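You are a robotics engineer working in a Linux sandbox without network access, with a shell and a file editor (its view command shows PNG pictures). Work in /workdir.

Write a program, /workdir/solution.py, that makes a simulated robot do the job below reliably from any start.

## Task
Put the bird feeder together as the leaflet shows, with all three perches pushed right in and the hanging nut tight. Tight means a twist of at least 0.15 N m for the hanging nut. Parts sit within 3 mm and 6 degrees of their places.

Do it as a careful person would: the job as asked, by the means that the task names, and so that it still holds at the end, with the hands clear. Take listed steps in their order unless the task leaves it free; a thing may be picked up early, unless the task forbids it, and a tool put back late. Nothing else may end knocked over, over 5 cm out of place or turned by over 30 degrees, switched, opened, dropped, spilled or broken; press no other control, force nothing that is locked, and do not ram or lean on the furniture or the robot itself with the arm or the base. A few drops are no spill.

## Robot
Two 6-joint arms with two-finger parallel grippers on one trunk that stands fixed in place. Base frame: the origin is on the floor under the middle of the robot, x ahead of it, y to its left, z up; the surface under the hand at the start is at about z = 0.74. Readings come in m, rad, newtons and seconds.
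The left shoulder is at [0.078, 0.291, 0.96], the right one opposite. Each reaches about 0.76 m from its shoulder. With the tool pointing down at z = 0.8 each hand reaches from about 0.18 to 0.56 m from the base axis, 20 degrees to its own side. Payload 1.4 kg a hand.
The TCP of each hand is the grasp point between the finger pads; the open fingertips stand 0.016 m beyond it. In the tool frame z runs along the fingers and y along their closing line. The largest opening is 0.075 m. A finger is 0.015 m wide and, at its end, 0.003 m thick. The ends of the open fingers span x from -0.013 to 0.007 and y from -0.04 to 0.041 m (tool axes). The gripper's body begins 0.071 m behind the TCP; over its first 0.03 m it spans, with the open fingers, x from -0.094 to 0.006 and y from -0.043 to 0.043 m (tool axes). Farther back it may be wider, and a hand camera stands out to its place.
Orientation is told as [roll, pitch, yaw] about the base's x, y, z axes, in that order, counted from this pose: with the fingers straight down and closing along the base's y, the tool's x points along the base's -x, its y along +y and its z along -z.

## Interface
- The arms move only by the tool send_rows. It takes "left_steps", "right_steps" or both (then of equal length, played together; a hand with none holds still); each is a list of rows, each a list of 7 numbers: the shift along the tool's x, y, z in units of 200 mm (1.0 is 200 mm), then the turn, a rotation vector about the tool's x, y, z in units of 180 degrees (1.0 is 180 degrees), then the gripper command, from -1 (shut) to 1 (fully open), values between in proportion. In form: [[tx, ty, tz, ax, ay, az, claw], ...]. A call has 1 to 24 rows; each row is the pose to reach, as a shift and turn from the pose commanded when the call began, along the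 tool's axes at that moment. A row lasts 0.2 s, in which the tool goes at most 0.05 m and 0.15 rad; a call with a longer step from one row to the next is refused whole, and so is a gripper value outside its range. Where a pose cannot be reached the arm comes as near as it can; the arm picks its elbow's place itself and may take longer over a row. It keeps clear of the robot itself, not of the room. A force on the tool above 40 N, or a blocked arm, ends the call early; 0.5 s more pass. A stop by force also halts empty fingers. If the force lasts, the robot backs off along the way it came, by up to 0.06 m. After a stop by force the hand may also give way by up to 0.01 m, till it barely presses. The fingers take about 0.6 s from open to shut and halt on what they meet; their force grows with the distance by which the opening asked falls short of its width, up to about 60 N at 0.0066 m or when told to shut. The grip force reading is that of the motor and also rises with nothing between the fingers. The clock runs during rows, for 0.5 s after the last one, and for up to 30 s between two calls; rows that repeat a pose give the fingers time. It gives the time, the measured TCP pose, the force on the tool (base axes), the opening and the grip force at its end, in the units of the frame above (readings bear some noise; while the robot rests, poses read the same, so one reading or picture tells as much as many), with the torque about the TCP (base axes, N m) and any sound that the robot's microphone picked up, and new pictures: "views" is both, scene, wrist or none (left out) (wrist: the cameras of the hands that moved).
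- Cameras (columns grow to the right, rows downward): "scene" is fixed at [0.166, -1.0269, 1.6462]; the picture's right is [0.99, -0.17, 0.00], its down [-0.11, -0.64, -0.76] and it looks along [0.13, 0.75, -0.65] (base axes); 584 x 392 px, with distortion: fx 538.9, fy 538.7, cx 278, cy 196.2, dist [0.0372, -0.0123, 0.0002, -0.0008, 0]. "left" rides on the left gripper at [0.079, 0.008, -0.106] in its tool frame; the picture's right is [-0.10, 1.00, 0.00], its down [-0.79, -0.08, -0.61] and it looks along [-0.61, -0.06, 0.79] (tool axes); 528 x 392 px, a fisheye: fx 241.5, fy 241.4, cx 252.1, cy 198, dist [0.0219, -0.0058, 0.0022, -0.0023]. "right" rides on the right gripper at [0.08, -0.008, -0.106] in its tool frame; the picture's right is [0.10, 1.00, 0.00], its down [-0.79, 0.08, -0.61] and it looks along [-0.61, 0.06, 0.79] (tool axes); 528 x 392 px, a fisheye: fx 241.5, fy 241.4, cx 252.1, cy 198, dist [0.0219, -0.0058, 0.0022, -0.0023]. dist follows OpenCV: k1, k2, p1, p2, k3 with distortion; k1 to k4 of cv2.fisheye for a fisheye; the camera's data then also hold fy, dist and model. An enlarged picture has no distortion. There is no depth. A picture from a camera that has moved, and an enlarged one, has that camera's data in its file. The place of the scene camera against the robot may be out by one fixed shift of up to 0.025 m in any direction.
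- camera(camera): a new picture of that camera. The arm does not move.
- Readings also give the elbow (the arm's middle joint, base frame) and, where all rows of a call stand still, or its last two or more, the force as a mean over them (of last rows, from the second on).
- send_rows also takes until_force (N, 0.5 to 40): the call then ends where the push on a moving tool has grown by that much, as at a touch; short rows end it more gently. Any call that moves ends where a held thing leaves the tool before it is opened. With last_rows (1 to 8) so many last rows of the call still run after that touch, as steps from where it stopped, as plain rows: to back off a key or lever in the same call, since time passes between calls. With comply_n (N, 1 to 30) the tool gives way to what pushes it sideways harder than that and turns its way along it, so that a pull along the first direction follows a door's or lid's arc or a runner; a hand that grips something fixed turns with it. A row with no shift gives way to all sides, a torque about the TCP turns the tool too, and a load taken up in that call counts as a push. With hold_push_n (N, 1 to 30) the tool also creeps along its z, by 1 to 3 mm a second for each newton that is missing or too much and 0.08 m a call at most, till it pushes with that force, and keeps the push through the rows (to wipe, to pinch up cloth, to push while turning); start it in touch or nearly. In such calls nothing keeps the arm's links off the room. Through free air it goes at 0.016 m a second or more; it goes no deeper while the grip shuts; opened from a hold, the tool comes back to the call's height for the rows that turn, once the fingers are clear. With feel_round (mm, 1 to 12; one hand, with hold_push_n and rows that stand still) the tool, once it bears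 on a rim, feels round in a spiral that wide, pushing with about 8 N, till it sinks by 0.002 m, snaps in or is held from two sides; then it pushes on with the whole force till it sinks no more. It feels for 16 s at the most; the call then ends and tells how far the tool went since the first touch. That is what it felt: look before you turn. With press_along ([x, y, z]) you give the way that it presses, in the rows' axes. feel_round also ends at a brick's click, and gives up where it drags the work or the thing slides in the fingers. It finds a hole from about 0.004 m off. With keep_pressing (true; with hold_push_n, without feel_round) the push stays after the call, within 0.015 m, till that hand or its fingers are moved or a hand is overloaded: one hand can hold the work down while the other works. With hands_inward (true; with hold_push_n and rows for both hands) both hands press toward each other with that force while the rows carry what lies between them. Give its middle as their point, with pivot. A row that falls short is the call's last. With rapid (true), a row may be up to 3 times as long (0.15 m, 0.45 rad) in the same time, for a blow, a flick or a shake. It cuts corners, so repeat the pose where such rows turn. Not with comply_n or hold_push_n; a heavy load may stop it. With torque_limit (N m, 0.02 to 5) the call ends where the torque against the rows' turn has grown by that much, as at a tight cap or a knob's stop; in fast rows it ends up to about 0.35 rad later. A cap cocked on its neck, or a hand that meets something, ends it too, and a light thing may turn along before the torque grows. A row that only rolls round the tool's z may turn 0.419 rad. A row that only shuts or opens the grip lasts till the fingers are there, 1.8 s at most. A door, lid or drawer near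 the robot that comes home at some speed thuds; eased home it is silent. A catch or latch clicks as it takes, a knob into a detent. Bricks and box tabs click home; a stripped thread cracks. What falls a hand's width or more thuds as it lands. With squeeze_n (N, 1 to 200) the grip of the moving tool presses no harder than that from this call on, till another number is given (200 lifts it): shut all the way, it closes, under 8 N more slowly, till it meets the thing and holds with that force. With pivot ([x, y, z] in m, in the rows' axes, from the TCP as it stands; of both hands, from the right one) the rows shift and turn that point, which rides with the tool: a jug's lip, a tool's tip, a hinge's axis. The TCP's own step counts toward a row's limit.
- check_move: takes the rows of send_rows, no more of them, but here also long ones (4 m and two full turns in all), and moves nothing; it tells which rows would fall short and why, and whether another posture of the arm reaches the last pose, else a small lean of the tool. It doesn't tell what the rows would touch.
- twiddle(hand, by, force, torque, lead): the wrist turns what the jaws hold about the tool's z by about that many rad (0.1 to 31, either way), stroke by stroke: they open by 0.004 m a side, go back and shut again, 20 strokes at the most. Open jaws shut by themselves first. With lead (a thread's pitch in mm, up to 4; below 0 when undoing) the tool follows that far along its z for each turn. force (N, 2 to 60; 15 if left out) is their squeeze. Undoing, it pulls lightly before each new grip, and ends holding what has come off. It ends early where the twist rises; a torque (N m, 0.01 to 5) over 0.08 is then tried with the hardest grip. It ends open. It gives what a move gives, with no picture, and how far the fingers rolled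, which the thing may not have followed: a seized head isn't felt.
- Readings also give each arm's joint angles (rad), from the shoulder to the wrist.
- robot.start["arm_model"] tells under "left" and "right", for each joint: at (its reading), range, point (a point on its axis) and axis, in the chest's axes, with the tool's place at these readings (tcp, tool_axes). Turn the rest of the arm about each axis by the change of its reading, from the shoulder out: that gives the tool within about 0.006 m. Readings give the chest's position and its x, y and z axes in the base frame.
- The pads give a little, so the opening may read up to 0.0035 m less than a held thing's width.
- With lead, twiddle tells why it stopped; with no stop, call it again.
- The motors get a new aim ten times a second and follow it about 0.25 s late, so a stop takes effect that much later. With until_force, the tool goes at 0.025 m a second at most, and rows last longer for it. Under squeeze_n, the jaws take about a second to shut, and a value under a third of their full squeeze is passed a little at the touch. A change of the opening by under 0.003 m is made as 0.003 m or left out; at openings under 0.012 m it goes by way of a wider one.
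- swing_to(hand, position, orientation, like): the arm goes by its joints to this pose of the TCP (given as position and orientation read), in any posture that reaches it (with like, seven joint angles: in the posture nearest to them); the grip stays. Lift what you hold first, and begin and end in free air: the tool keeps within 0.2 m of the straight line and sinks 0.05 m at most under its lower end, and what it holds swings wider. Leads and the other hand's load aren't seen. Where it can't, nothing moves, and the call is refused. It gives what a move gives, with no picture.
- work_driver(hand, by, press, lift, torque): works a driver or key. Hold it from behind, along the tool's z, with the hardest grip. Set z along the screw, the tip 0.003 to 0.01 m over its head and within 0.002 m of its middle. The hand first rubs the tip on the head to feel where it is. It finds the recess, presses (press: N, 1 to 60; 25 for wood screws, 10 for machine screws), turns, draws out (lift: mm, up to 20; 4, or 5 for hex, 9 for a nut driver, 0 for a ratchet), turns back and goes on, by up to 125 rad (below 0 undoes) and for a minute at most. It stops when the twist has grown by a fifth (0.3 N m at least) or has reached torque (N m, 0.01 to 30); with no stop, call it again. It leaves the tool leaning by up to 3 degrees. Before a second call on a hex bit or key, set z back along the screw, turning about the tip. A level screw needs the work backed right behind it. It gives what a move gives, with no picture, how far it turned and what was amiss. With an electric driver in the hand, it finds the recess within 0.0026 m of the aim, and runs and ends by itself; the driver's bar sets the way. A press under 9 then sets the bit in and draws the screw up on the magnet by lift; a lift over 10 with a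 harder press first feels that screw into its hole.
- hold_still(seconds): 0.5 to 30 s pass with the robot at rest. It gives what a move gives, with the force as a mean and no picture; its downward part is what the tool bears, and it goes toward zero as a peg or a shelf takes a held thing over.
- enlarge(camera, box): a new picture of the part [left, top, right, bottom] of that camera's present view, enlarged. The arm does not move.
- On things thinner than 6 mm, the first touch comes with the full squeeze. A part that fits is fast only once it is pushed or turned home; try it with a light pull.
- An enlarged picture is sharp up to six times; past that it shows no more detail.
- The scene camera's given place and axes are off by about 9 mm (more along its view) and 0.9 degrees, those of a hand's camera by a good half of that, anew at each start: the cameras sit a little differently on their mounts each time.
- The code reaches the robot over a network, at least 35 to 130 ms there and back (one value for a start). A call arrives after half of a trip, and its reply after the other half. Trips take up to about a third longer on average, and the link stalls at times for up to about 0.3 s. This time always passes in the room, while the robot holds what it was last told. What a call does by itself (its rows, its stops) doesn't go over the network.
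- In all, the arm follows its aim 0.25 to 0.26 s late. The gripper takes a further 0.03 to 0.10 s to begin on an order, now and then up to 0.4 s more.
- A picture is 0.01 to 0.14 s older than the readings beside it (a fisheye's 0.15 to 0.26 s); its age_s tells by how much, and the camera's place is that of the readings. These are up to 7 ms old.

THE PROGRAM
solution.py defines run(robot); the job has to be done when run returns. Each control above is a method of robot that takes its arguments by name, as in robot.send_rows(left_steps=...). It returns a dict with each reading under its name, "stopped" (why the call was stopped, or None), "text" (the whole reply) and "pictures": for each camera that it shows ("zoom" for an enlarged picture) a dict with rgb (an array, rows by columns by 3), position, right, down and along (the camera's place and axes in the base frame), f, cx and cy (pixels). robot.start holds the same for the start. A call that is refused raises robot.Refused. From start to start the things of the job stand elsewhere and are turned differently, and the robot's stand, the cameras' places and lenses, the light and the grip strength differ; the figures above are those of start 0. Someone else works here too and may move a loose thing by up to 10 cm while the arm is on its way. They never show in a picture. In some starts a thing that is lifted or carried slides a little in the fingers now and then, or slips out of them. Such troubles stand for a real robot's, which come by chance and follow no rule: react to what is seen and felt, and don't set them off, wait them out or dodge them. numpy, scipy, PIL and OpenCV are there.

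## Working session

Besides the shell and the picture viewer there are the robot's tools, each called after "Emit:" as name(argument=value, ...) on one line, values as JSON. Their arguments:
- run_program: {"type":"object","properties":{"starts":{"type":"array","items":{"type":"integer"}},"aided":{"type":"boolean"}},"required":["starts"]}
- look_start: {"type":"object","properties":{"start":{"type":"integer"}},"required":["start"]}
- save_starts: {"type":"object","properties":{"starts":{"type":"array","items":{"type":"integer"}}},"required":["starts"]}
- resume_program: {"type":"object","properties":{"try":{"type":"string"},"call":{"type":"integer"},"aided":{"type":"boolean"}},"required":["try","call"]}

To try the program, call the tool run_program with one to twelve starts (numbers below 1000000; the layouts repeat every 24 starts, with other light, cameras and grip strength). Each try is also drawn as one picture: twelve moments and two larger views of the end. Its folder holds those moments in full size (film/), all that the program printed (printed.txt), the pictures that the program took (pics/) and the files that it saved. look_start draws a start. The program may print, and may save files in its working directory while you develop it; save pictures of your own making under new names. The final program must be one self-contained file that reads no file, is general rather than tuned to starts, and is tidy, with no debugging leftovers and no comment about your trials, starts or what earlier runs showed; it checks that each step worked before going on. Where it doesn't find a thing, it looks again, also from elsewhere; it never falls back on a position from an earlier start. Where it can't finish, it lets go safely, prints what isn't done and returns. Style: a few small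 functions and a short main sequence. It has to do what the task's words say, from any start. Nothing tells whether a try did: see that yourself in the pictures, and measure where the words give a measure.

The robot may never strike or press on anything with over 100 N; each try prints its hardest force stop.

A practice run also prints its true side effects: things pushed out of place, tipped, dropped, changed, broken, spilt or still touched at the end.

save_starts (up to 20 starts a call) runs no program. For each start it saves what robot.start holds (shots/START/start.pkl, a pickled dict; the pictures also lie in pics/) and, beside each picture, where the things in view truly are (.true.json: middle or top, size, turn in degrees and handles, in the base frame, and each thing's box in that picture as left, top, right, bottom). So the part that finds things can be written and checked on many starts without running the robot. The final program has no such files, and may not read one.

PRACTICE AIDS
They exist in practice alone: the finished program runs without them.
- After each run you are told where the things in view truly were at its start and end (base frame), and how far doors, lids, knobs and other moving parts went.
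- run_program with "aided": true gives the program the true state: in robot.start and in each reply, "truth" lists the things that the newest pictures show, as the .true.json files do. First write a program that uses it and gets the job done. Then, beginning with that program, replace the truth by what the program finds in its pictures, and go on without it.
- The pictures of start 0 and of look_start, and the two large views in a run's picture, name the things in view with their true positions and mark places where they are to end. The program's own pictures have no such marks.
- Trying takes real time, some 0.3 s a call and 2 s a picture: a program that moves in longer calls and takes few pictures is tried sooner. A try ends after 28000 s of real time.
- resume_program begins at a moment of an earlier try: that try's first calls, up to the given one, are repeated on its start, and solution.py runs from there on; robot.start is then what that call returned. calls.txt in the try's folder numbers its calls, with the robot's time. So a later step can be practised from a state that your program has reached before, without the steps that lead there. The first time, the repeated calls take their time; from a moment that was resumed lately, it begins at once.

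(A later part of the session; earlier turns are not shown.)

```bash
cd /workdir; cat src/a_geometry.py src/b_belief.py
```

```text
"""Puts the bird feeder together with two arms, guided by the cameras on the hands.

One Kalman filter holds the errors of both arms and cameras and the poses of all parts. It is fed by
fitting drawings of the parts to the edges in enlarged pictures. Grips and paths are planned on it.

Lengths are in metres, but in the drawings in millimetres. A pose is a 4x4 matrix, and most helpers
take stacks of poses too. A twist is a shift and a rotation vector, about the pose's own origin.
"""
from contextlib import suppress

import cv2
import numpy as np
from numpy import array, pi
from numpy.linalg import inv, solve
from scipy.linalg import block_diag
from scipy.sparse.csgraph import dijkstra
from scipy.spatial import ConvexHull
from scipy.spatial.distance import cdist
from scipy.spatial.transform import Rotation

MM, DEG = 1e-3, pi / 180
X, Y, Z = np.eye(3)
SAME = np.eye(4)
TABLE, BOARD = 0.74, 0.749                     # heights of their tops
BOARD_SIZE = array([0.34, 0.84])
FINGERS_DOWN = np.diag([-1.0, 1, -1, 1])
OPEN = 0.075


class Trouble(Exception):
    """A step did not work out."""


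class Slip(Trouble):
    """A part has slipped out of the fingers."""


# ---------------------------------------------------------------- geometry

def norm(v):
    return np.linalg.norm(v, axis=-1)


def unit(v):
    return v / (norm(v)[..., None] + 1e-12)


def wrap(angle, period=2 * pi):
    return (angle + period / 2) % period - period / 2


def rot(v):
    return Rotation.from_rotvec(np.reshape(v, (-1, 3))).as_matrix().reshape(np.shape(v) + (3,))


def frame(at=(0, 0, 0), turn=(0, 0, 0)):
    at, turn = np.broadcast_arrays(array(at, float), array(turn, float))
    pose = np.tile(SAME, at.shape[:-1] + (1, 1))
    pose[..., :3, :3], pose[..., :3, 3] = rot(np.array(turn)), at
    return pose


def shift(axis, length):
    return frame(at=np.multiply.outer(length, axis))


def spin(axis, angle):
    return frame(turn=np.multiply.outer(angle, axis))


def chain(*stacks):
    """Every product of one pose from each stack."""
    result = SAME[None]
    for stack in stacks:
        result = (result[:, None] @ np.reshape(stack, (1, -1, 4, 4))).reshape(-1, 4, 4)
    return result


def apply(pose, points):
    return points @ np.swapaxes(pose[..., :3, :3], -1, -2) + (pose[:3, 3] if pose.ndim == 2 else pose[..., None, :3, 3])


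def nudge(pose, twist):
    return frame(pose[:3, 3] + twist[..., :3], twist[..., 3:]) @ frame(-pose[:3, 3]) @ pose


def twist_between(start, end):
    turn = Rotation.from_matrix(end[..., :3, :3] @ np.swapaxes(start[..., :3, :3], -1, -2)).as_rotvec()
    return np.concatenate([end[..., :3, 3] - start[..., :3, 3], turn], -1)


def lever(offset):
    """Turns a twist about one point into the same twist about a point at this offset."""
    matrix = np.eye(6)
    matrix[:3, 3:] = np.cross(offset, np.eye(3))
    return matrix


def both(pose):
    """The pose's rotation, for both halves of a twist."""
    return np.kron(np.eye(2), pose[:3, :3])


def spread(*sigmas):
    """Covariance of a twist from six deviations in millimetres and degrees."""
    return np.diag((array(sigmas) * np.repeat([MM, DEG], 3)) ** 2)


def best(choices):
    """Of tuples that begin with a mark, the one with the highest."""
    return max(choices, key=lambda choice: choice[0])


def angles(count):
    return np.arange(count) * 2 * pi / count


def along(first, last, count):
    return first + (last - first) * (np.arange(count)[:, None] + 0.5) / max(count, 1)


# ---------------------------------------------------------------- drawings

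class Lathe:
    """A solid of revolution from its (radius, height) outline, drawn counter-clockwise."""

    def __init__(self, outline, pose=SAME):
        self.pose, self.back = pose, inv(pose)
        self.a = array(outline, float) * MM
        self.b = np.roll(self.a, -1, 0)
        self.normal = unit(self.b - self.a)[:, ::-1] * [1, -1]
        self.real = self.a[:, 0] + self.b[:, 0] > 0

    def edges(self, eye, step):
        """Points on rims and silhouettes, their tangents and outward directions, and which are sharp."""
        eye = apply(self.back, eye)
        bearing, found = np.arctan2(eye[1], eye[0]), []
        for a, b, n, before, real in zip(self.a, self.b, self.normal, np.roll(self.normal, 1, 0), self.real):
            if a[0] > 0:
                t = bearing + angles(int(np.clip(2 * pi * a[0] / step, 12, 120)))
                out, bisector = np.c_[np.cos(t), np.sin(t), 0 * t], unit(n + before)
                found.append((out * a[0] + Z * a[1], np.cross(Z, out), out * bisector[0] + Z * bisector[1],
                              np.full(len(t), n @ before < 0.9)))
            cosine = (a[0] - n[1] * (eye[2] - a[1]) / n[0]) / (norm(eye[:2]) + 1e-9) if abs(n[0]) > 1e-3 else 2
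            if real and abs(cosine) < 1:
                p = along(a, b, int(norm(b - a) / step + 0.6))
                for t in bearing + np.arccos(cosine) * array([1, -1]):
                    out, one = array([np.cos(t), np.sin(t), 0]), np.ones((len(p), 1))
                    found.append((p[:, :1] * out + p[:, 1:] * Z, one * (Z * n[0] - out * n[1]),
                                  one * (out * n[0] + Z * n[1]), np.ones(len(p), bool)))
        points, tangents, outward, sharp = map(np.concatenate, zip(*found))
        return apply(self.pose, points), tangents @ self.back[:3, :3], outward @ self.back[:3, :3], sharp

    def hit(self, eye, rays):
        """How far along each ray the solid is first met, in ray lengths."""
        p, d = apply(self.back, eye), rays @ self.pose[:3, :3]
        a, b, n = self.a[self.real], self.b[self.real], self.normal[self.real]
        nr, nz = n.T
        k, m = (a * n).sum(1) - nz * p[2], nz * d[:, 2:]
        dd, pd, pp = (d[:, :2] ** 2).sum(1)[:, None], (d[:, :2] @ p[:2])[:, None], p[:2] @ p[:2]
        with np.errstate(all="ignore"):
            root = nr * np.sqrt(k * k * dd + 2 * k * m * pd + m * m * pp - nr * nr * (pp * dd - pd * pd))
            t = (np.stack([root, -root]) - nr * nr * pd - k * m) / (nr * nr * dd - m * m)
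            r, z = np.sqrt(pp + 2 * t * pd + t * t * dd) - a[:, 0], p[2] + t * d[:, 2:] - a[:, 1]
            within = (z * nr >= r * nz) & (z * nr - r * nz <= norm(b - a)) & (abs(r * nr + z * nz) < 1e-6)
            return np.where(within & (t > 0), t, np.inf).min((0, 2))


class Hull:
    """A convex solid from its corners."""

    def __init__(self, corners, pose=SAME):
        corners = apply(pose, array(corners, float) * MM)
        hull = ConvexHull(corners)
        self.planes, normal = hull.equations, hull.equations[:, :3]
        self.lines = [(*corners[np.delete(face, k)], unit(normal[i] + normal[j]), normal[i] @ normal[j] < 0.85)
                      for i, face in enumerate(hull.simplices) for k, j in enumerate(hull.neighbors[i])
                      if j > i and normal[i] @ normal[j] < 0.9999]

    def edges(self, eye, step):
        found = []
        for a, b, outward, sharp in self.lines:
            p = along(a, b, int(norm(b - a) / step + 0.6))
            one = np.ones((len(p), 1))
            found.append((p, one * unit(b - a), one * outward, np.full(len(p), sharp)))
        return tuple(map(np.concatenate, zip(*found)))

    def hit(self, eye, rays):
        slope = rays @ self.planes[:, :3].T
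        with np.errstate(all="ignore"):
            t = -(self.planes[:, :3] @ eye + self.planes[:, 3]) / slope
        near, far = np.where(slope < 0, t, -np.inf).max(1), np.where(slope > 0, t, np.inf).min(1)
        return np.where((near < far) & (near > 0), near, np.inf)


def box(xs, ys, zs):
    return [(x, y, z) for x in xs for y in ys for z in zs]


def first_hit(solids, pose, eye, rays):
    eye, rays = apply(inv(pose), eye), rays @ pose[:3, :3]
    return np.min([solid.hit(eye, rays) for solid in solids], 0)


class Kind:
    """What is known of a part: its drawing, cylinders round it, how its colour stands out from grey,
    its pose at rest, the tilts at which it may lie after a fall, the turn after which it repeats,
    and the height at which its drawing is cut off."""

    def __init__(self, name, solids, bulk, colour, rest=SAME, falls=(), period=0.0, clear=False, cut=-1.0):
        self.name, self.solids, self.colour, self.bulk = name, solids, array(colour), [cylinder(*c) for c in bulk]
        self.rest, self.falls, self.period, self.clear, self.cut = rest, array(falls) * DEG, period, clear, cut
        self.skin = np.concatenate([cylinder_points(*c[:4]) for c in self.bulk])
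        self.middle = (self.skin.min(0) + self.skin.max(0)) / 2 * Z
        self.radius = norm(self.skin - self.middle).max()

    def lying(self, tilt):
        """The pose at this tilt in which it touches the ground below its middle."""
        pose = spin(Y, tilt) @ frame(-self.middle)
        outline = np.vstack([solid.edges(X, 2 * MM)[0] for solid in self.solids])
        return shift(Z, -apply(pose, outline)[:, 2].min()) @ pose


def cylinder(radius, low, high, pose=SAME, bore=-1000):
    return pose, radius * MM, low * MM, high * MM, bore * MM


def cylinder_points(pose, radius, low, high):
    t = angles(int(radius / 0.003) + 4)
    heights = np.linspace(low, high, int((high - low) / 0.02) + 2)
    return apply(pose, array([(radius * np.cos(a), radius * np.sin(a), z) for a in t for z in heights]))


THIRDS = spin(Z, angles(3))
LYING = spin(Y, pi / 2)
FLOOR, ROD_TOP = 13.5 * MM, 182 * MM
SOCKETS, PORTS = (THIRDS @ shift(Z, height * MM) @ LYING for height in (24, 41))
EYE = shift(Z, 27.6 * MM) @ LYING

DISH = Kind("dish",
            [Lathe([(0, 0), (65.5, 0), (68.4, 24.2), (72.8, 24.2), (72.8, 24.3), (68.4, 24.3), (62.7, 13.5), (0, 13.5)]),
             Lathe([(0, 13.5), (3, 13.5), (3, 180.8), (1.8, 182), (0, 182)])]
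            + [Hull(box((31, 43.7), (s * 3.6, s * 8.5), (13.5, 19.2)) + box((31, 43.7), (s * 5.5,), (20.8,)), third)
               for third in THIRDS for s in (1, -1)],
            [(73, 0, 13), (73, 13, 22, SAME, 62), (3, 13, 182)], (0, 1.12, 0.1), period=2 * pi / 3)
CONE = Kind("cone", [Lathe([(3.6, 0), (19, 0), (19, 12), (6.5, 27), (3.6, 27)])],
            [(19, 0, 14), (13, 14, 27)], (0, -0.53, 2.27), falls=(0, 90, 130, 180))
COLLAR = Kind("collar",
              [Lathe([(20.4, 0), (28, 0), (28, 50), (23.8, 50), (23.8, 57), (22.8, 59), (20.3, 59)])]
              + [Lathe([(0, 24), (7.9, 24), (7.9, 48), (5.5, 48), (4, 46.5), (4, 29), (0, 29)], s) for s in SOCKETS]
              + [Lathe([(0, 26), (7, 26), (7, 28.7), (5.5, 28.7), (5.5, 28.4), (0, 28.4)], port) for port in PORTS]
              + [Hull(box((25, 43.8), (-2.6, 2.6), (0, 20)), third) for third in THIRDS],
              [(28, 0, 50), (24, 50, 59)] + [(8, 27, 48, s) for s in SOCKETS], (0, 1.36, 0.06),
              falls=(0, -30, -90, 180), period=2 * pi / 3)
PERCH = Kind("perch", [Lathe([(0, 0), (2.8, 0), (4, 1.2), (4, 18), (6, 18), (6, 72), (4, 74), (0, 74)])],
             [(6, 0, 74)], (0.8, -0.45, 0.69), shift(Z, 14 * MM) @ LYING @ shift(Z, -37 * MM), (90, 72, 108), 2 * pi)
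TUBE = Kind("tube", [Lathe([(24.4, 0), (27.3, 0), (27.3, 85), (24.4, 85)])], [(27.5, 0, 85)], (0, 0.19, -0.04),
            falls=(0, 90), clear=True)
ROOF = Kind("roof", [Lathe([(3.4, 0), (55, 0), (55, 1.9), (28.8, 13), (12.6, 18), (12.6, 32.7), (3.4, 32.7)])],
            [(55, 0, 6), (42, 6, 13), (28, 13, 18), (13, 18, 33)], (0, -1.37, 1.41), falls=(0, 25, 144, 180))
NUT = Kind("nut",
           [Lathe([(3.2, 0), (12, 0), (12.9, 1), (12.9, 11), (12, 12), (8.85, 12), (8.85, 14), (7.1, 16), (3.2, 16)]),
            Lathe(np.c_[11.85 + 2.55 * np.cos(angles(16)), 2.55 * np.sin(angles(16))], EYE)],
           [(13, 0, 14), (14.5, -2.6, 2.6, EYE)], (0, -0.55, 1.34),
           shift(Z, 9 * MM) @ spin(Y, 110 * DEG) @ shift(Z, -21 * MM), (110, 0), 2 * pi)
CRADLES = Kind("cradles", [], [(11, z, z + 6, shift(X, 9 * MM)) for z in (20, 60.5)], (0, 0, 0))
LUGS = Kind("lugs", DISH.solids[2:], [(44, 13.5, 21)], (0, 0, 0), period=DISH.period)
ROD = Kind("rod", [Lathe([(0, -41), (2.95, -41), (2.95, -1), (1.9, 0), (0, 0)])], [(3, -40, 0)], (0, 0, 0), cut=-0.04)
TIPS = Kind("fingertips",
            [Hull(box((6, -6), (s * 37.5, s * 39.8), (16,)) + box((6,), (s * 37.5, s * 44.9), (-11.4,))
                  + box((-26.9,), (s * 37.5, s * 39.8), (-11.4,))) for s in (1, -1)],
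            [(18, -46, 46, spin(X, pi / 2))], (-1, 0, 0), cut=-0.011)

# The hand, drawn a little too large for what it hides, and as spheres (x, y, z, radius) for what it may touch.
FINGER = [Hull(box((-10, 9), (-1, 4), (18,)) + box((-44, 9), (-1, 17), (-32,))),
          Hull(box((-44, 9), (0, 17), (-32,)) + box((-96, 9), (0, 31), (-58, -72)))]
FINGERS = {1: FINGER, -1: [Hull(box((-10, 9), (1, -4), (18,)) + box((-44, 9), (1, -17), (-32,))),
                           Hull(box((-44, 9), (0, -17), (-32,)) + box((-96, 9), (0, -31), (-58, -72)))]}
PALM = [Hull(box((-96, 9), (-46, 46), (-68, -100))), Hull(box((-78, -10), (-34, 34), (-100, -210))),
        Hull(box((62, 106), (-24, 24), (-112, -134)))]
FINGER_BALLS = array([(-4, 2, 13, 3), (4, 2, 13, 3), (-7, 2, 3, 4), (3, 2, 3, 4), (-14, 4, -9, 6), (1, 4, -9, 6),
                      (-23, 6, -22, 9), (-2, 6, -22, 9), (-37, 10, -38, 12), (-5, 10, -38, 12), (-82, 14, -62, 13),
                      (-57, 14, -56, 15), (-32, 14, -56, 15), (-8, 14, -58, 15)]) * MM
PALM_BALLS = array([(x, y, -87, 18) for x in (-77, -44, -11) for y in (-27, 0, 27)]
                   + [(-44, 0, -125, 33), (-44, 0, -166, 42), (0, 0, -128, 8), (20, 0, -125, 8), (40, 0, -122, 8),
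                      (58, 0, -119, 8), (85, 0, -114, 25)]) * MM


# ---------------------------------------------------------------- what is believed

class Body:
    """Something with a pose, kept in its parent's frame, and with six errors in the filter."""
    size = 6

    def __init__(self, belief, parent=None, local=SAME):
        self.belief, self.parent, self.local = belief, parent, local
        self.errors = belief.add(self)

    @property
    def pose(self):
        return self.local if self.parent is None else self.parent.pose @ self.local

    def jacobian(self):
        """The twist of this body for each error in the filter."""
        result = np.zeros((6, len(self.belief.cov)))
        result[:, self.errors] = np.eye(6)
        if self.parent is None:
            return result
        offset = self.pose[:3, 3] - self.parent.pose[:3, 3]
        return both(self.parent.pose) @ result + lever(offset) @ self.parent.jacobian()

    def seen_from(self, other):
        return self.jacobian() - lever(self.pose[:3, 3] - other.pose[:3, 3]) @ other.jacobian()

    def correct(self, change):
        self.local = nudge(self.local, change)

    def place(self, parent, local, doubt, pivot=None):
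        """Forgets what was known, and takes this pose with this covariance."""
        self.parent, self.local = parent, local
        self.belief.cov[self.errors] = self.belief.cov[:, self.errors] = 0
        self.loosen(doubt, pivot)

    def loosen(self, doubt, pivot=None):
        """Adds a covariance, which may be given about a pivot: a pose in the parent's frame."""
        change = np.eye(self.size) if pivot is None else lever(self.local[:3, 3] - pivot[:3, 3]) @ both(pivot)
        self.belief.cov[self.errors, self.errors] += change @ doubt @ change.T

    def attach(self, parent):
        """Lets the body ride on another, or on nothing, from now on, from where it is."""
        change = np.eye(len(self.belief.cov))
        change[self.errors] = both(parent.pose).T @ self.seen_from(parent) if parent else self.jacobian()
        self.belief.cov = change @ self.belief.cov @ change.T
        self.parent, self.local = parent, inv(parent.pose) @ self.pose if parent else self.pose


class Belief:
    """An extended Kalman filter over the errors of all bodies."""

    def __init__(self):
        self.bodies, self.cov = [], np.zeros((0, 0))

    def add(self, body):
        self.bodies.append(body)
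        self.cov = np.pad(self.cov, (0, body.size))
        return slice(len(self.cov) - body.size, len(self.cov))

    def update(self, jacobian, doubt, twist, information):
        """Takes in a twist that was fitted under the prior `doubt`, with the information that the fit added."""
        cross = self.cov @ jacobian.T
        change = cross @ solve(doubt, twist)
        self.cov = self.cov - cross @ solve(np.eye(6) + information @ doubt, information) @ cross.T
        self.cov = (self.cov + self.cov.T) / 2 + np.diag((0.05 * change) ** 2)
        for body in self.bodies:
            body.correct(change[body.errors])


class Part(Body):
    def __init__(self, belief, kind, parent=None, local=SAME):
        super().__init__(belief, parent, local)
        self.kind, self.known, self.strayed, self.picked_at = kind, False, False, None

    @property
    def middle(self):
        return apply(self.pose, self.kind.middle)

    def rest(self, x, y, yaw, off):
        """Takes the part to rest on the board about here."""
        lean = 0.05 if self.kind.rest is SAME else 3
        height = {PERCH: 4, NUT: 1}.get(self.kind, 0.1)
        self.place(None, frame((x, y, BOARD), Z * yaw) @ self.kind.rest,
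                   spread(off, off, height, lean, lean, 10 if self.kind.period else 0.1))
        self.known = True

    def rest_again(self, off):
        """Takes the part to rest on the board below where it was last believed."""
        self.rest(*spot_of(self.pose, self.kind), off)

    def lose(self):
        """Notes that the part is not where it was believed, and may have fallen."""
        self.rest_again(30)
        self.known, self.strayed = False, len(self.kind.falls) > 0

    def rides_on(self, body):
        return self is body or self.parent is body or isinstance(self.parent, Part) and self.parent.rides_on(body)


def spot_of(pose, kind):
    """The x, y and yaw of a part that rests on the board."""
    x, y, _ = pose[:3, 0 if kind.rest is SAME else 2]
    return array([*apply(pose, kind.middle)[:2], np.arctan2(y, x)])


def turned(axis, start, end):
    return np.arctan2(np.cross(start, end) @ axis, (start * end).sum(-1) - (start @ axis) * (end @ axis))


class Linkage:
    """The six joints of an arm as the robot itself reckons them."""

    def __init__(self, start, side):
        model, real = start["arm_model"][side], [0, 1, 3, 4, 5, 6]
        chest, origin = array(start["chest axes"]), array(start["chest position"])
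        self.zero, self.limits = array(model["at"])[real], array(model["range"])[real]
        self.points, self.axes = array(model["point"])[real] @ chest + origin, unit(array(model["axis"])[real] @ chest)
        self.tool = frame(array(model["tcp"]) @ chest + origin,
                          Rotation.from_matrix((array(model["tool_axes"]) @ chest).T).as_rotvec())
        to_wrist = np.linalg.lstsq(np.c_[self.axes[4], -self.axes[5]], self.points[5] - self.points[4], rcond=None)[0]
        self.wrist = self.points[4] + to_wrist[0] * self.axes[4]
        self.ahead = np.cross(self.axes[1], Z)

    def links(self, joints):
        """How far each link has moved from where it was at the zero readings."""
        moves = frame(self.points, self.axes * (joints - self.zero)[..., None]) @ frame(-self.points)
        for k in range(1, 6):
            moves[..., k, :, :] = moves[..., k - 1, :, :] @ moves[..., k, :, :]
        return moves

    def forward(self, joints):
        return self.links(joints)[..., 5, :, :] @ self.tool

    def inverse(self, pose):
        """The joint angles, elbow up, for a pose of the tool; not a number where it is too far."""
        move, across = pose @ inv(self.tool), self.axes[1]
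        wrist = move[..., :3, :3] @ self.wrist + move[..., :3, 3]
        swing = turned(Z, self.ahead, wrist - self.points[0])
        rest = rot(np.multiply.outer(-swing, Z)) @ move[..., :3, :3]
        pointing = rest @ self.axes[5]
        pitch = turned(across, np.cross(across, self.axes[5]), np.cross(across, pointing))
        rest = rot(np.multiply.outer(-pitch, across)) @ rest
        bend = turned(self.axes[4], self.axes[5], rest @ self.axes[5])
        rest = rot(np.multiply.outer(-bend, self.axes[4])) @ rest
        roll = turned(self.axes[5], across, rest @ across)
        shoulder, elbow, knuckle, hand = (complex((p - self.points[0]) @ self.ahead, p[2])
                                          for p in (*self.points[1:4], self.wrist))
        goal = norm((wrist - self.points[0])[..., :2]) + 1j * wrist[..., 2] - (hand - knuckle) * np.exp(-1j * pitch)
        a, b, c = abs(elbow - shoulder), abs(knuckle - elbow), abs(goal - shoulder)
        with np.errstate(invalid="ignore"):
            upper = (goal - shoulder) / c * a * np.exp(1j * np.arccos((a * a + c * c - b * b) / (2 * a * c)))
            lift = -np.angle(upper / (elbow - shoulder))
            fold = -np.angle((goal - shoulder - upper) / (knuckle - elbow)) - lift
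            joints = self.zero + np.stack([swing * self.axes[0, 2], lift, fold, pitch - lift - fold, bend, roll], -1)
            return self.limits.mean(1) + wrap(joints - self.limits.mean(1))

    def screws(self, joints, point):
        """The twist at this point of the tool for a turn of each joint."""
        moves = self.links(joints)
        axes = (moves[..., :3, :3] @ self.axes[..., None])[..., 0]
        through = (moves[..., :3, :3] @ self.points[..., None])[..., 0] + moves[..., :3, 3]
        point = moves[..., 5, :3, :3] @ apply(self.tool, point) + moves[..., 5, :3, 3]
        return np.concatenate([np.cross(axes, point[..., None, :] - through), axes], -1)


class Hand(Body):
    """Where a hand truly is. Its errors: shift of the base, joint offsets, sag, and play that changes with moves."""
    size = 21
    OFFSETS, SAG, PLAY = slice(3, 9), slice(9, 15), slice(15, 21)
    PLAY_SIZE = array([0.08, 0.08, 0.08, 0.15, 0.15, 0.2]) * DEG
    WEIGHT_AT = array([-0.044, 0, -0.11])

    def __init__(self, belief, start, side):
        super().__init__(belief)
        self.side, self.linkage = side, Linkage(start, side)
        self.joints, self.gap = self.linkage.zero, OPEN
        self.values = np.zeros(self.size)
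        self.values[self.SAG] = array([0, 0, 0, 3.5, 4, 0]) * DEG
        self.loosen(np.diag(np.r_[0.01, 0.008, 0.008, array([0.7, 0.7, 0.7, 3.5, 1.2, 3, 0, 2, 2, 2, 2, 1]) * DEG,
                                  self.PLAY_SIZE] ** 2))
        self.camera, self.tips = Body(belief), Part(belief, TIPS, self)
        self.lens = Picture(start["pictures"][side])
        self.mount = inv(tool_pose(start, side)) @ self.lens.read_pose
        self.camera.place(self, self.mount, spread(3, 3, 5, 0.5, 0.5, 0.5), self.mount)

    def load(self, joints):
        return -self.linkage.screws(joints, self.WEIGHT_AT)[..., 2]

    def bias(self, joints):
        return self.values[self.OFFSETS] + self.values[self.PLAY] + self.values[self.SAG] * self.load(joints)

    def pose_at(self, joints):
        return frame(self.values[:3]) @ self.linkage.forward(joints + self.bias(joints))

    def joints_for(self, pose):
        """The readings at which the hand truly is at this pose."""
        true = self.linkage.inverse(frame(-self.values[:3]) @ pose)
        return true - self.bias(np.nan_to_num(true) - self.values[self.OFFSETS])

    @property
    def pose(self):
        return self.local

    def jacobian(self):
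        screws = self.linkage.screws(self.joints + self.bias(self.joints), np.zeros(3)).T
        result = np.zeros((6, len(self.belief.cov)))
        result[:, self.errors] = np.c_[np.eye(6)[:, :3], screws, screws * self.load(self.joints), screws]
        return result

    def correct(self, change):
        self.values = self.values + change
        self.local = self.pose_at(self.joints)

    def read(self, pose):
        """Takes a new reading of the tool's pose; the play is forgotten as far as the arm has moved."""
        joints = self.linkage.inverse(pose)
        if np.isfinite(joints).all():
            play = np.arange(len(self.belief.cov))[self.errors][self.PLAY]
            kept = np.exp(-abs(joints - self.joints).max() / 0.3)
            self.belief.cov[play] *= kept
            self.belief.cov[:, play] *= kept
            self.belief.cov[play, play] += (1 - kept ** 2) * self.PLAY_SIZE ** 2
            self.values[self.PLAY] *= kept
            self.joints = joints
        self.local = self.pose_at(self.joints)

    def solids(self):
        return [(FINGERS[s], self.pose @ shift(Y, s * self.gap / 2)) for s in (1, -1)] + [(PALM, self.pose)]


def tool_pose(readings, side):
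    turn = Rotation.from_euler("xyz", readings[side + "_orientation"]).as_rotvec()
    return frame(readings[side + "_position"], turn) @ FINGERS_DOWN
```

```bash
cd /workdir; cat src/c_vision.py src/d_arm.py
```

```text
# ---------------------------------------------------------------- seeing

MIX = np.float32([(1 / 3, -2.5, 1), (1 / 3, 2.5, 1), (1 / 3, 0, -2)])      # from red, green and blue to features


class Picture:
    """A picture with its lens, and the camera's pose as the robot reads it."""

    def __init__(self, data):
        self.rgb, self.bend = data["rgb"], data["dist"] if data.get("model") == "fisheye" else None
        self.focal, self.centre = array([data["f"], data.get("fy", data["f"])]), array([data["cx"], data["cy"]]) - 0.5
        self.size = array(self.rgb.shape[1::-1])
        axes = Rotation.from_matrix(array([data["right"], data["down"], data["along"]]).T)
        self.read_pose = frame(data["position"], axes.as_rotvec())

    def pixels(self, points):
        """Where points in the camera's frame show."""
        if self.bend is None:
            return points[..., :2] / np.maximum(points[..., 2:], 1e-4) * self.focal + self.centre
        angle = np.arctan2(norm(points[..., :2]), points[..., 2])[..., None]
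        return unit(points[..., :2]) * angle * np.polyval([*self.bend[::-1], 1], angle ** 2) * self.focal + self.centre

    def shows(self, points):
        pixels = self.pixels(points)
        return ((pixels > 3) & (pixels < self.size - 4)).all(-1) & (unit(points)[..., 2] > 0.45)


def sample(image, pixels):
    return cv2.remap(image, pixels.astype(np.float32), None, cv2.INTER_LINEAR, borderMode=cv2.BORDER_REPLICATE)


def soften(rgb):
    return cv2.GaussianBlur(rgb.astype(np.float32), (0, 0), 0.8) + 12


def features(rgb):
    """Log brightness and two log colour ratios."""
    return np.log(soften(rgb)) @ MIX


class Crop:
    """The surroundings of a part in a picture, as a camera turned toward the part would see them."""

    def __init__(self, picture, kind, pose, margin):
        sight = apply(pose, kind.middle)
        self.turn = Rotation.align_vectors(Z, unit(sight))[0].as_matrix()
        reach = min(kind.radius / norm(sight), 0.9)
        native = picture.focal[0] / unit(sight)[2]
        self.focal = min(native, (80 if kind.clear else 200) / reach)
        self.size, self.half = reach * self.focal, int(min((reach + margin / norm(sight)) * self.focal, 320))
        rows, columns = np.mgrid[-self.half:self.half + 1, -self.half:self.half + 1] / self.focal
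        smooth = cv2.GaussianBlur(picture.rgb.astype(np.float32), (0, 0), 0.4 * native / self.focal - 0.2)
        self.rgb = sample(smooth, picture.pixels(np.dstack([columns, rows, 1 + 0 * rows]) @ self.turn))
        self.picture, self.soft, self.features = picture, soften(self.rgb), features(self.rgb)

    def pixels(self, points):
        points = points @ self.turn.T
        return points[..., :2] / np.maximum(points[..., 2:], 1e-4) * self.focal + self.half

    def shows(self, points):
        return self.picture.shows(points) & (abs(self.pixels(points) - self.half) < self.half - 2).all(-1)

    def rates(self, pose, points):
        """How the pixels of a part's points move with each twist of the part."""
        points = apply(pose, points)
        rates = np.stack([self.pixels(points + axis * 1e-6) - self.pixels(points) for axis in (X, Y, Z)], -1) / 1e-6
        return np.concatenate([rates, np.cross((points - pose[:3, 3])[:, None], rates)], -1)

    def slopes(self, colour, scale):
        """Per pixel of the shrunk crop: the direction of any edge, and the way in which this colour fades."""
        small = cv2.resize(self.features, None, fx=scale, fy=scale, interpolation=cv2.INTER_AREA)
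        gx, gy = (cv2.Sobel(small, -1, *order, scale=1 / 8) for order in ((1, 0), (0, 1)))
        floor = 0.01 + 0.025 * norm(colour)
        power = (gx ** 2 + gy ** 2).sum(-1) + floor ** 2
        cx, cy = gx @ unit(colour), gy @ unit(colour)
        fade = np.sqrt(cx ** 2 + cy ** 2 + (2 * floor) ** 2)
        maps = [(gx ** 2 - gy ** 2).sum(-1) / power, 2 * (gx * gy).sum(-1) / power, -cx / fade, -cy / fade]
        return cv2.GaussianBlur(np.dstack(maps).astype(np.float32), (0, 0), 0.8)


class Edges:
    """The edges of a part that a crop should show, in the part's frame. Poses are in the camera's frame."""

    def __init__(self, crop, kind, pose, blockers, spacing):
        eye = inv(pose)[:3, 3]
        step = max(norm(eye - kind.middle) / crop.focal * spacing, 0.6 * MM)
        points, tangents, outward, sharp = map(np.concatenate, zip(*[s.edges(eye, step) for s in kind.solids]))
        open_view = kind.clear | (first_hit(kind.solids, SAME, eye, points + outward * 0.12 * MM - eye) > 0.9995)
        points, tangents, sharp = points[open_view], tangents[open_view], sharp[open_view]
        sideways = unit(np.cross(points - eye, tangents))
        free = [np.isinf(first_hit(kind.solids, SAME, eye, points + s * sideways * 0.35 * MM - eye)) for s in (1, -1)]
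        side = free[0].astype(int) - free[1]
        keep = (sharp & kind.colour.any() | (side != 0)) & (points[:, 2] > kind.cut)
        keep &= norm(np.cross(unit(points - eye), tangents)) > 0.15
        rays, whole = apply(pose, points), max(keep.sum(), 1)
        keep &= crop.shows(rays)
        for solids, at in blockers:
            keep &= first_hit(solids, at, np.zeros(3), rays) > 1
        self.crop, self.enough = crop, keep.sum() > max(15, 0.12 * whole)
        self.points, self.outermost = points[keep], side[keep] != 0
        self.outline = self.outermost & kind.colour.any()
        self.tangents = tangents[keep] * np.where(side[keep] < 0, -1, 1)[:, None]

    def project(self, pose):
        """The edges' pixels, and their normals in the crop, outward on the outline."""
        pixels = self.crop.pixels(apply(pose, self.points))
        ahead = unit(self.crop.pixels(apply(pose, self.points + self.tangents * 1e-4)) - pixels)
        return pixels, ahead[:, ::-1] * [-1, 1]

    def template(self, pose):
        """The edges' pixels, and the weights with which a crop's slopes there add up to a score."""
        pixels, normals = self.project(pose)
        nx, ny = normals.T
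        weights = np.c_[nx * nx - ny * ny, 2 * nx * ny, normals * self.outline[:, None]]
        return pixels, (weights / (len(pixels) + self.outline.sum() + 10)).astype(np.float32)

    def match(self, pose, reach, colour):
        """The likeliest step in the crop across each edge: its pixel, the normal, and a weight."""
        pixels, normals = self.project(pose)
        offsets = np.arange(-reach - 2, reach + 2.1, 0.5)
        line = pixels[:, None] + normals[:, None] * offsets[:, None]
        profile = sum(sample(self.crop.soft, line + normals[:, None, ::-1] * [k, -k]) for k in (-1.5, 0, 1.5))
        profile = profile / profile.mean(1, keepdims=True) @ MIX      # a logarithm would draw edges to their dark side
        slope, offsets = (profile[:, 4:] - profile[:, :-4]) / 2, offsets[3:-3]
        fading = -slope @ unit(colour)
        tinted = np.hypot(slope[..., 0] / 2, np.where(fading > 0, fading, fading / 2)) * np.where(fading > 0, 1, 0.6)
        strength = np.where(self.outline[:, None], tinted, norm(slope))
        before, here, after = strength[:, :-2], strength[:, 1:-1], strength[:, 2:]
        score = ((here > before) & (here >= after)) * here / (here + 0.06) * np.exp(-(offsets / reach) ** 2)
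        best = np.arange(len(pixels)), score.argmax(1)
        before, here, after = before[best], here[best], after[best]
        found = offsets[best[1]] + np.clip((after - before) / (4 * here - 2 * (before + after) + 1e-9), -1, 1) / 2
        faint = np.clip(0.05 * norm(colour), 0.01, 0.02)
        return pixels + normals * found[:, None], normals, (score[best] > 0) * here ** 2 / (here ** 2 + faint ** 2)


def scan(crop, kind, poses, doubt, blockers):
    """Slides the edges of each pose over the crop; gives the index of the best, it shifted, and the doubt left."""
    rates, scale = crop.rates(poses[0], kind.middle[None])[0], min(1, 45 / crop.size)
    scatter = rates @ doubt @ rates.T + np.eye(2) * (2 / scale) ** 2
    gain = doubt @ rates.T @ inv(scatter)
    reach = int(min(3 * np.sqrt(scatter.trace()) * scale, 70))
    maps = np.pad(crop.slopes(kind.colour, scale), ((reach, reach + 1), (reach, reach + 1), (0, 0)))
    moves = np.dstack(np.meshgrid(*[np.arange(-reach, reach + 1) / scale] * 2))
    scores = np.tile(-0.004 * (moves @ inv(scatter) * moves).sum(-1), (len(poses), 1, 1))
    for pose, score in zip(poses, scores):
        for pixel, weights in zip(*Edges(crop, kind, pose, blockers, 3 / scale).template(pose)):
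            u, v = ((pixel + 0.5) * scale).astype(int)
            score += maps[v:v + 2 * reach + 1, u:u + 2 * reach + 1] @ weights
    best, v, u = np.unravel_index(scores.argmax(), scores.shape)
    return best, nudge(poses[best], gain @ moves[v, u]), doubt - gain @ rates @ doubt


def sift(crop, kind, pose, doubt, blockers):
    """Tries many poses round this one, keeps to the best of them, and narrows down."""
    dice = np.random.default_rng(0)
    for size in (40, 70, 120):
        scale = min(1, size / crop.size)
        maps, edges = crop.slopes(kind.colour, scale), Edges(crop, kind, pose, blockers, 3 / scale)
        for _ in range(3 * edges.enough):
            twists = dice.multivariate_normal(np.zeros(6), doubt, 250, check_valid="ignore", method="eigh")
            pixels = crop.pixels(apply(nudge(pose, twists), edges.points))
            scores = (sample(maps, (pixels + 0.5) * scale - 0.5) * edges.template(pose)[1]).sum((1, 2))
            elite = twists[np.argsort(-scores)[:20]]
            pose, doubt = nudge(pose, elite.mean(0)), np.cov(elite.T) + 0.2 * doubt
    return pose


def fit(crop, kind, pose, prior, doubt, blockers):
    """Pulls a pose onto the crop's edges, allowing that the outline shows a little swollen or shrunk.
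    Gives the pose, the information gained, and the share of edges that agree."""
    trust, swell = block_diag(inv(doubt), 4), 0.0
    for reach in (5, 4, 3, 2):
        edges = Edges(crop, kind, pose, blockers, 5)
        if not edges.enough:
            return pose, 0 * doubt, 0.0
        found, normals, weights = edges.match(pose, reach, kind.colour)
        for width in np.maximum(reach * array([0.4, 0.25, 0.2, 0.2]), 0.5):
            misses = ((crop.pixels(apply(pose, edges.points)) - found) * normals).sum(1) + swell * edges.outermost
            rates = np.c_[(crop.rates(pose, edges.points) * normals[..., None]).sum(1), edges.outermost]
            pull = rates.T * 0.1 * weights / (width ** 2 + misses ** 2)
            step = -solve(pull @ rates + trust, pull @ misses + trust @ np.r_[twist_between(prior, pose), swell])
            pose, swell = nudge(pose, step[:6]), swell + step[6]
    gained = pull @ rates
    gained -= np.outer(gained[6], gained[6]) / (gained[6, 6] + trust[6, 6])
    return pose, gained[:6, :6], np.average((abs(misses) < 1.2) * weights, weights=0.3 + edges.outline)


GRID = np.dstack(np.meshgrid(np.arange(0.16, 0.78, 0.0025), np.arange(-0.6, 0.6, 0.0025), indexing="ij"))


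def from_above(picture, camera, height, blockers, board):
    """The colour at each place of the grid at this height, the board's grey taken off; 9 where it doesn't show."""
    points = apply(inv(camera), np.dstack([GRID, np.full(GRID.shape[:2], BOARD + height)]))
    coarse = points[1::3, 1::3]
    hidden = np.any([first_hit(*blocker, np.zeros(3), coarse.reshape(-1, 3)) < 2 for blocker in blockers], 0)
    hidden = cv2.dilate(hidden.reshape(coarse.shape[:2]).astype(np.uint8), np.ones((2, 2)))
    shown = picture.shows(points) & (cv2.resize(hidden, GRID.shape[1::-1]) == 0)
    colour = sample(features(picture.rgb), picture.pixels(points))[..., 1:]
    for reach in (0.6, 0.3, 0.15):
        greyish = shown & (norm(colour) < reach) & (abs(GRID - board.mean(0)) < BOARD_SIZE / 2).all(-1)
        colour = colour - (np.median(colour[greyish], 0) if greyish.any() else 0)
    return np.where(shown[..., None], colour, 9)


def colour_spots(colour, kind, anywhere):
    """For each place of the grid, how much it looks like this part, with grey board or else any other colour round it."""
    tint, strength = kind.colour[1:], norm(kind.colour[1:])
    share = colour @ tint / strength ** 2
    astray = colour @ (tint[::-1] * [1, -1]) / strength / (0.04 + 0.08 * strength)
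    alike = np.exp(-(np.log(np.maximum(share, 1e-3)) / 0.5) ** 2 / 2 - astray ** 2 / 2).astype(np.float32)
    ground = 1 - alike if anywhere else norm(colour) < min(0.25, 0.6 * strength)
    ground = np.where(colour[..., 0] == 9, 0.5, ground).astype(np.float32)
    inner = min(kind.bulk[0][1], 0.045) / 0.0025
    outer = (kind.bulk[0][1] if kind is DISH else kind.radius) / 0.0025 + 3
    distance = np.hypot(*np.mgrid[-40:41, -40:41])
    ring = ((distance > outer) & (distance < outer + 4)).astype(np.float32)
    length = 2.5 if kind is PERCH else 1
    body = cv2.GaussianBlur(alike, (0, 0), 0.6 * inner * length)
    return body * length ** 0.7 * cv2.filter2D(ground, -1, ring / ring.sum()) ** (1 if kind is DISH else 2)


# ---------------------------------------------------------------- moving

ARMS_APART = 0.035                                 # the robot itself keeps its arms about this far from each other
JOINT_CHOICES = np.arange(1, 64)[:, None] >> np.arange(6) & 1
STIFFNESS = array([80, 80, 80, 10, 10, 10])        # of the joints, in N m per rad


class Arm(Hand):
    """Drives one arm. `aim` is where its motors are told to be; they stick within `friction` of it."""

    def __init__(self, bench, side):
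        super().__init__(bench.belief, bench.robot.start, side)
        self.bench, self.claw, self.outward = bench, 1.0, 1 if side == "left" else -1
        self.read(tool_pose(bench.robot.start, side))
        self.aim, self.friction = self.joints, array([3, 8, 5.5, 6, 6.5, 6]) / 1000
        self.shunned, self.gripped = [], 0.0       # postures in which the present step went wrong; the width held

    @property
    def other(self):
        return next(arm for arm in self.bench.arms if arm is not self)

    @property
    def held(self):
        return [part for part in self.bench.parts if part.known and part.rides_on(self)]

    def send(self, aims, loaded, **options):
        """Plays joint aims as rows, and tells whether a limit ended them. Only a load keeps a long lead."""
        steps = twist_between(SAME, inv(self.linkage.forward(self.aim)) @ self.linkage.forward(array(aims)))
        rows = np.c_[steps[:, :3] / 0.2, steps[:, 3:] / pi, np.full(len(steps), self.claw)].tolist()
        try:
            reply = self.bench.robot.send_rows(**{self.side + "_steps": rows}, **options)
        except self.bench.robot.Refused as why:
            self.aim = self.joints
            raise Trouble("a move was refused: %s" % why)
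        self.read(tool_pose(reply, self.side))
        self.gap = reply[self.side + "_finger_gap"]
        fell_short = "out of reach" in reply["text"]
        lead = (aims[-1] - self.joints) * (not reply["stopped"] and not fell_short)
        self.aim = self.joints + (lead if loaded else np.clip(lead, -self.friction, self.friction))
< truncated lines 264-267 >
        if fell_short:
            raise Trouble("the %s arm did not get there" % self.side)
        if reply["stopped"] and not options.keys() & {"torque_limit", "until_force"}:
            raise Trouble("the %s arm was stopped: %s" % (self.side, reply["stopped"]))
        return bool(reply["stopped"])

    def strain(self, joints, force):
        """How far ahead each joint has to be aimed for the fingertips to push with this force."""
        return self.linkage.screws(joints, 0.01 * Z)[:, :3] @ force / STIFFNESS

    def follow(self, path, pace=1.0, push=None, rows=1, **options):
        """Follows a dense path of joint angles at a share of the top speed, aiming ahead by each joint's friction.
        Where it is to touch something, `push` is the force on that. Tells whether a limit ended the move."""
        if not np.isfinite(path).all():
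            raise Trouble("the %s arm cannot reach" % self.side)
        steps = twist_between(*(self.linkage.forward(p) for p in (path[:-1], path[1:])))
        effort = np.max([norm(steps[:, :3]) / 0.04, norm(steps[:, 3:]) / 0.12, abs(np.diff(path, axis=0)).max(1) / 0.17], 0)
        clock = np.r_[0, np.cumsum(effort / pace + 1e-9)]
        count = max(int(clock[-1]) + 1, rows)
        ticks = np.r_[0.4, np.arange(1, count), count - 0.4, count] if count > 1 else np.ones(1)
        marks = np.stack([np.interp(np.r_[0, ticks] / count * clock[-1], clock, joint) for joint in path.T], 1)
        lead, aims = self.aim - self.joints, []
        for before, joints in zip(marks, marks[1:]):
            lead = np.where(abs(joints - before) > 0.0007, np.sign(joints - before) * self.friction, lead)
            aims.append(joints + lead + (0 if push is None else self.strain(joints, push)))
        aims += aims[-1:] * (3 if count > 3 else 1)
        return any(self.send(aims[first:first + 22], push is not None or first + 22 < len(aims), **options)
                   for first in range(0, len(aims), 22))

    def line(self, goal):
        """The joint angles along the straight way to this pose."""
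        path = self.joints_for(nudge(self.pose, np.linspace(0, 1, 25)[:, None] * twist_between(self.pose, goal)))
        return np.vstack([self.joints, path[1:]])

    def glide(self, goal, pace=0.4, push=None):
        self.follow(self.line(goal), pace, push)

    def press(self, force):
        self.send([self.aim + share * self.strain(self.joints, force) for share in (0.3, 0.6, 1, 1)], True)

    def settle(self, goal, within=MM, point=np.zeros(3), axis=Z):
        """Glides to a pose, and trims until this point of the tool is close to its place, above all across the axis.
        As each joint that moves lands a little off, it moves only those that are worth it."""
        weights = np.diag([1, 1, 1, 0.04, 0.04, 0.04]) - np.pad(0.55 * np.outer(axis, axis), (0, 3))
        stuck = 0
        for attempt in range(8):
            miss = weights @ twist_between(self.pose @ frame(point), goal @ frame(point))
            if norm(miss) < within * (1 + 0.06 * attempt) or stuck == 2:
                return
            rates = weights @ self.linkage.screws(self.joints, point).T * JOINT_CHOICES[:, None]
            turns = np.linalg.pinv(rates) @ miss
            costs = norm((rates @ turns[..., None])[..., 0] - miss) ** 2 + (rates ** 2).sum((1, 2)) * 0.003 ** 2
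            start, lead = self.joints, self.aim - self.joints
            path = self.line(goal) if norm(miss) > 4 * MM else array([start, start + turns[costs.argmin()]])
            self.follow(path, 0.4)
            left = weights @ twist_between(self.pose @ frame(point), goal @ frame(point))
            stuck = (stuck + 1) * (left @ miss > 0.7 * miss @ miss)
            way = np.sign(path[-1] - start) * (abs(path[-1] - start) > 0.0007)
            short = np.clip((path[-1] - self.joints) * way, -0.01, 0.01) * (way * lead < 0)
            self.friction = np.clip(self.friction + 0.1 * short, 0.001, 0.016)

    def grip(self, gap, squeeze=30):
        """Opens the fingers to this gap, or shuts them with this force."""
        self.claw = float(np.clip(2 * gap / OPEN - 1, -1, 1))
        self.send([self.aim] * (3 if gap else 6), True, squeeze_n=squeeze)

    def balls(self, joints, gaps):
        """Spheres round hand and arm, some room to spare included: their centres for each posture, and radii."""
        links = frame(self.values[:3]) @ self.linkage.links(joints + self.bias(joints))
        finger = np.vstack([FINGER_BALLS + [0, gap / 2, 0, 0] for gap in gaps])
        hand = np.vstack([finger, finger * [1, -1, 1, 1], PALM_BALLS + [0, 0, 0, 0.002]])
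        points, wrist = self.linkage.points, self.linkage.wrist
        forward = unit(points[4] - wrist)
        centres = [apply(links[:, 1], np.linspace(points[1], points[2], 4)[1:3]),
                   apply(links[:, 2], np.linspace(points[2], points[3], 5)),
                   apply(links[:, 3], array([wrist + 0.068 * forward, points[3] + 0.045 * forward])),
                   apply(links[:, 5] @ self.linkage.tool, hand[:, :3])]
        return np.concatenate(centres, 1), np.r_[np.full(9, 0.052), hand[:, 3]]

    def clearance(self, joints, gaps=None, part=None):
        """For each posture, the least room round this arm with what it holds, or with these gaps at this part."""
        centres, radii = self.balls(joints, gaps or [self.gap])
        if self.held and part is None:
            skin = apply(inv(self.pose), np.vstack([apply(held.pose, held.kind.skin) for held in self.held]))
            centres = np.concatenate([centres, apply(self.pose_at(joints), skin)], 1)
            radii = np.r_[radii, np.zeros(len(skin))]
        room = np.minimum(self.bench.distance(centres, self.held + [part]), self.other.distance(centres) - ARMS_APART)
        upper_arm, offsets = centres[:, 1:2] - centres[:, :1], centres[:, 7:] - centres[:, :1]
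        shares = np.clip((offsets * upper_arm).sum(-1) / norm(upper_arm) ** 2, -1, 2)
        room[:, 7:] = np.minimum(room[:, 7:], norm(offsets - shares[..., None] * upper_arm) - 0.044)
        return (room - radii).min(1)

    def distance(self, points):
        """How far points are from this arm."""
        centres, radii = self.balls(self.joints[None], [self.gap])
        return (cdist(centres[0], points.reshape(-1, 3)) - radii[:, None]).min(0).reshape(points.shape[:-1])

    def leeway(self, joints):
        """How far each posture is from the joints' limits and from a stretched elbow."""
        low, high = self.linkage.limits.T
        return np.nan_to_num(np.minimum(np.minimum(joints - low, high - joints).min(-1), 0.43 * joints[..., 2] ** 2), nan=-1)

    def way_out(self, poses):
        """The freest short path away from one of these poses: up, back along the fingers, or toward the shoulder."""
        paths = []
        for pose in poses:
            back, home = -pose[:3, 2], unit((self.linkage.points[0] - pose[:3, 3]) * [1, 1, 0])
            paths += [self.joints_for(shift(unit(way), np.linspace(0, 0.045, 16)) @ pose)
                      for way in (Z, back, Z + back, 3 * Z + home, Z + home)]
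        paths = [path for path in paths if self.leeway(path).min() > 0]
        if not paths:
            raise Trouble("the %s arm has no way out" % self.side)
        return max(paths, key=lambda path: np.minimum(self.clearance(path[::3]), 0.004).sum()
                   + 0.02 * min(self.leeway(path).min(), 0.1))

    def withdraw(self):
        self.follow(self.way_out([self.pose]), 0.4)

    def rate(self, poses, gaps, part, slack=0.0):
        """Marks from 0 to 1 for each row of stations: 0 if one is out of reach or touches something.
        A plan that is under way may have some slack."""
        joints = self.joints_for(poses.reshape(-1, 4, 4)).reshape(poses.shape[:-2] + (6,))
        marks = np.clip((self.leeway(joints).min(-1) - 0.04 + 5 * slack) / 0.3, 0, 1) ** 0.5
        marks *= abs(np.diff(np.nan_to_num(joints), axis=-2)).max((-1, -2), initial=0) < 1
        for posture in self.shunned:
            marks *= 1 - 0.85 * np.exp(-(norm(np.nan_to_num(joints) - posture).min(-1) / 0.4) ** 2)
        for station in range(poses.shape[-3])[::-1]:
            alive = marks > 0
            if alive.any():
                room = self.clearance(joints[alive, station], gaps, part)
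                marks[alive] *= np.clip((room - 0.002 + slack) / 0.01, 0, 1) ** 0.4
        return marks

    def levelled(self, joints, ups, heights=None):
        """These postures with the tool leant so that these directions in it point up, and at these heights."""
        poses = self.pose_at(joints)
        poses[:, :3, :3] = rot(np.cross((poses[:, :3, :3] @ ups[..., None])[..., 0], Z)) @ poses[:, :3, :3]
        if heights is not None:
            poses[:, 2, 3] = heights
        return self.joints_for(poses)

    def route(self, goal, room, scatter):
        """The legs of a way to these joint angles that keeps this room, or as much as its ends allow; or None.
        What is held stays level if it is to end so."""
        ends, dice = array([self.joints, goal]), self.bench.dice
        tips, tight = self.pose_at(ends), self.clearance(ends) - 0.002
        level = self.held and norm(tips[0, 2, :3] - tips[1, 2, :3]) < 0.2

        def is_free(path):
            away = cdist(self.pose_at(path)[:, :3, 3], tips[:, :3, 3])
            return self.clearance(path) >= np.minimum((tight + 0.15 * away).min(1), room)

        def between(a, b):
            path = np.linspace(a, b, int(abs(a - b).max() / 0.025) + 2)
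            rows = np.linspace(*self.pose_at(array([a, b]))[:, 2], len(path))
            return self.levelled(path, unit(rows[:, :3]), rows[:, 3]) if level else path

        def is_open(a, b):
            path = between(a, b)
            return self.leeway(path).min() > min(self.leeway(ends).min() - 0.005, 0.05) and is_free(path).all()

        if is_open(*ends):
            return [between(*ends)]
        mixed = ends[0] + dice.uniform(0, 1, (600, 6)) * (ends[1] - ends[0]) + dice.normal(0, scatter, (600, 6))
        for _ in range(2 * bool(level)):
            mixed = self.levelled(mixed[self.leeway(mixed) > 0], tips[0, 2, :3])
        nodes = np.vstack([self.joints_for(chain(shift(Z, 0.015 * np.arange(1, 9) ** 1.33), tips)), mixed])
        nodes = nodes[self.leeway(nodes) > 0.07]
        nodes = np.vstack([ends, nodes[is_free(nodes)][:90]])
        cost, proven = cdist(nodes, nodes) + 0.2, set()
        for _ in range(400):
            before, way = dijkstra(cost, indices=0, return_predecessors=True)[1], [1]
            while before[way[0]] >= 0:
                way.insert(0, before[way[0]])
            if len(way) == 1:
                break
            for a, b in set(zip(way, way[1:])) - proven:
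                if not is_open(nodes[a], nodes[b]):
                    cost[a, b] = cost[b, a] = 0
                    break
                proven.add((a, b))
            else:
                return [between(nodes[a], nodes[b]) for a, b in zip(way, way[1:])]
        return None

    def travel(self, goal):
        """Goes to a pose through free air."""
        if not self.try_travel(goal):
            self.shunned.append(np.nan_to_num(self.joints_for(goal)))
            raise Trouble("no free way for the %s arm" % self.side)

    def try_travel(self, goal):
        joints = self.joints_for(goal)
        possible = self.leeway(joints) > 0 and self.clearance(joints[None])[0] > -0.008
        for room, scatter in ((0.02, 0.3), (0.015, 0.6), (0.01, 0.2)) * int(possible):
            if legs := self.route(joints, room, scatter):
                for leg in legs:
                    self.follow(leg, 0.7 if self.held else 1)
                return True
        return False


class Bench:
    """The robot, its arms, the parts, and the room round them."""
    PLATFORM = array([(-0.2, -0.44, 0.80), (0.168, 0.44, 0.862)])
    POST = array([(-0.025, -0.025, 0.8), (0.025, 0.025, 1.6)])
    SIDES = 0.56

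    def __init__(self, robot):
        self.robot, self.belief, self.dice = robot, Belief(), np.random.default_rng(0)
        self.parts = [Part(self.belief, kind) for kind in (DISH, ROOF, COLLAR, CONE, TUBE, PERCH, PERCH, PERCH, NUT)]
        self.dish, self.roof, self.collar, self.cone, self.tube, *self.perches, self.nut = self.parts
        self.rod, self.lugs = Part(self.belief, ROD, self.dish, shift(Z, ROD_TOP)), Part(self.belief, LUGS, self.dish)
        self.arms = self.left, self.right = Arm(self, "left"), Arm(self, "right")
        self.cradles = [Part(self.belief, CRADLES) for _ in self.perches]
        self.board = array([(0.17, -0.5), (0.7, 0.5)])
        self.calibrated = False                    # until then, the arms stay above all parts
        self.good = 0.15                           # a plan with this mark is not worth moving things for

    def ground(self, points):
        """The height of the board, or of the table beside it, under these points."""
        return np.where((abs(points[..., :2] - self.board.mean(0)) < BOARD_SIZE / 2 + 0.01).all(-1), BOARD, TABLE)

    def room(self, points):
        """How far points are from the ground, the robot, the side tables, and the leaflet behind the board."""
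        (x, y, z), foot = points.T, self.board[1, 0] + 0.015 if self.calibrated else 0.515
        for u, v, _ in (part.middle for part in self.parts if part.known and part.strayed):
            foot = np.maximum(foot, u + 0.03 - 3 * (y - v) ** 2)
        leaflet = np.maximum(0.9 * (foot - x) + 0.43 * (z - BOARD), z - 1.01)
        robot = [norm(points - np.clip(points, *corners)) for corners in (self.PLATFORM, self.POST)]
        floor = self.ground(points) if self.calibrated else BOARD + ROD_TOP
        return np.min([z - floor + 0.0015, leaflet, np.maximum(self.SIDES - abs(y), z - 0.98), *robot], 0)

    def distance(self, points, ignored=(), room=True):
        """How far points are from the parts and cradles where they were last seen, and from the room.
        Long distances come out too short."""
        cylinders = [(part.pose @ pose, *sizes) for part in self.parts + self.cradles
                     if part not in ignored for pose, *sizes in part.kind.bulk]
        shape, points = points.shape[:-1], points.reshape(-1, 3)
        least = self.room(points) if room else np.full(len(points), np.inf)
        for pose, radius, low, high, bore in cylinders:
            away = cdist(apply(pose, Z[None] * (low + high) / 2), points)[0] - np.hypot(radius, (high - low) / 2)
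            near = np.flatnonzero(away < np.minimum(least, 0.075))
            u, v, w = apply(inv(pose), points[near]).T
            out, beyond = np.maximum(np.hypot(u, v) - radius, bore - np.hypot(u, v)), np.maximum(low - w, w - high)
            away[near] = np.where((out > 0) & (beyond > 0), np.hypot(out, beyond), np.maximum(out, beyond))
            least = np.minimum(least, away)
        return least.reshape(shape)
```

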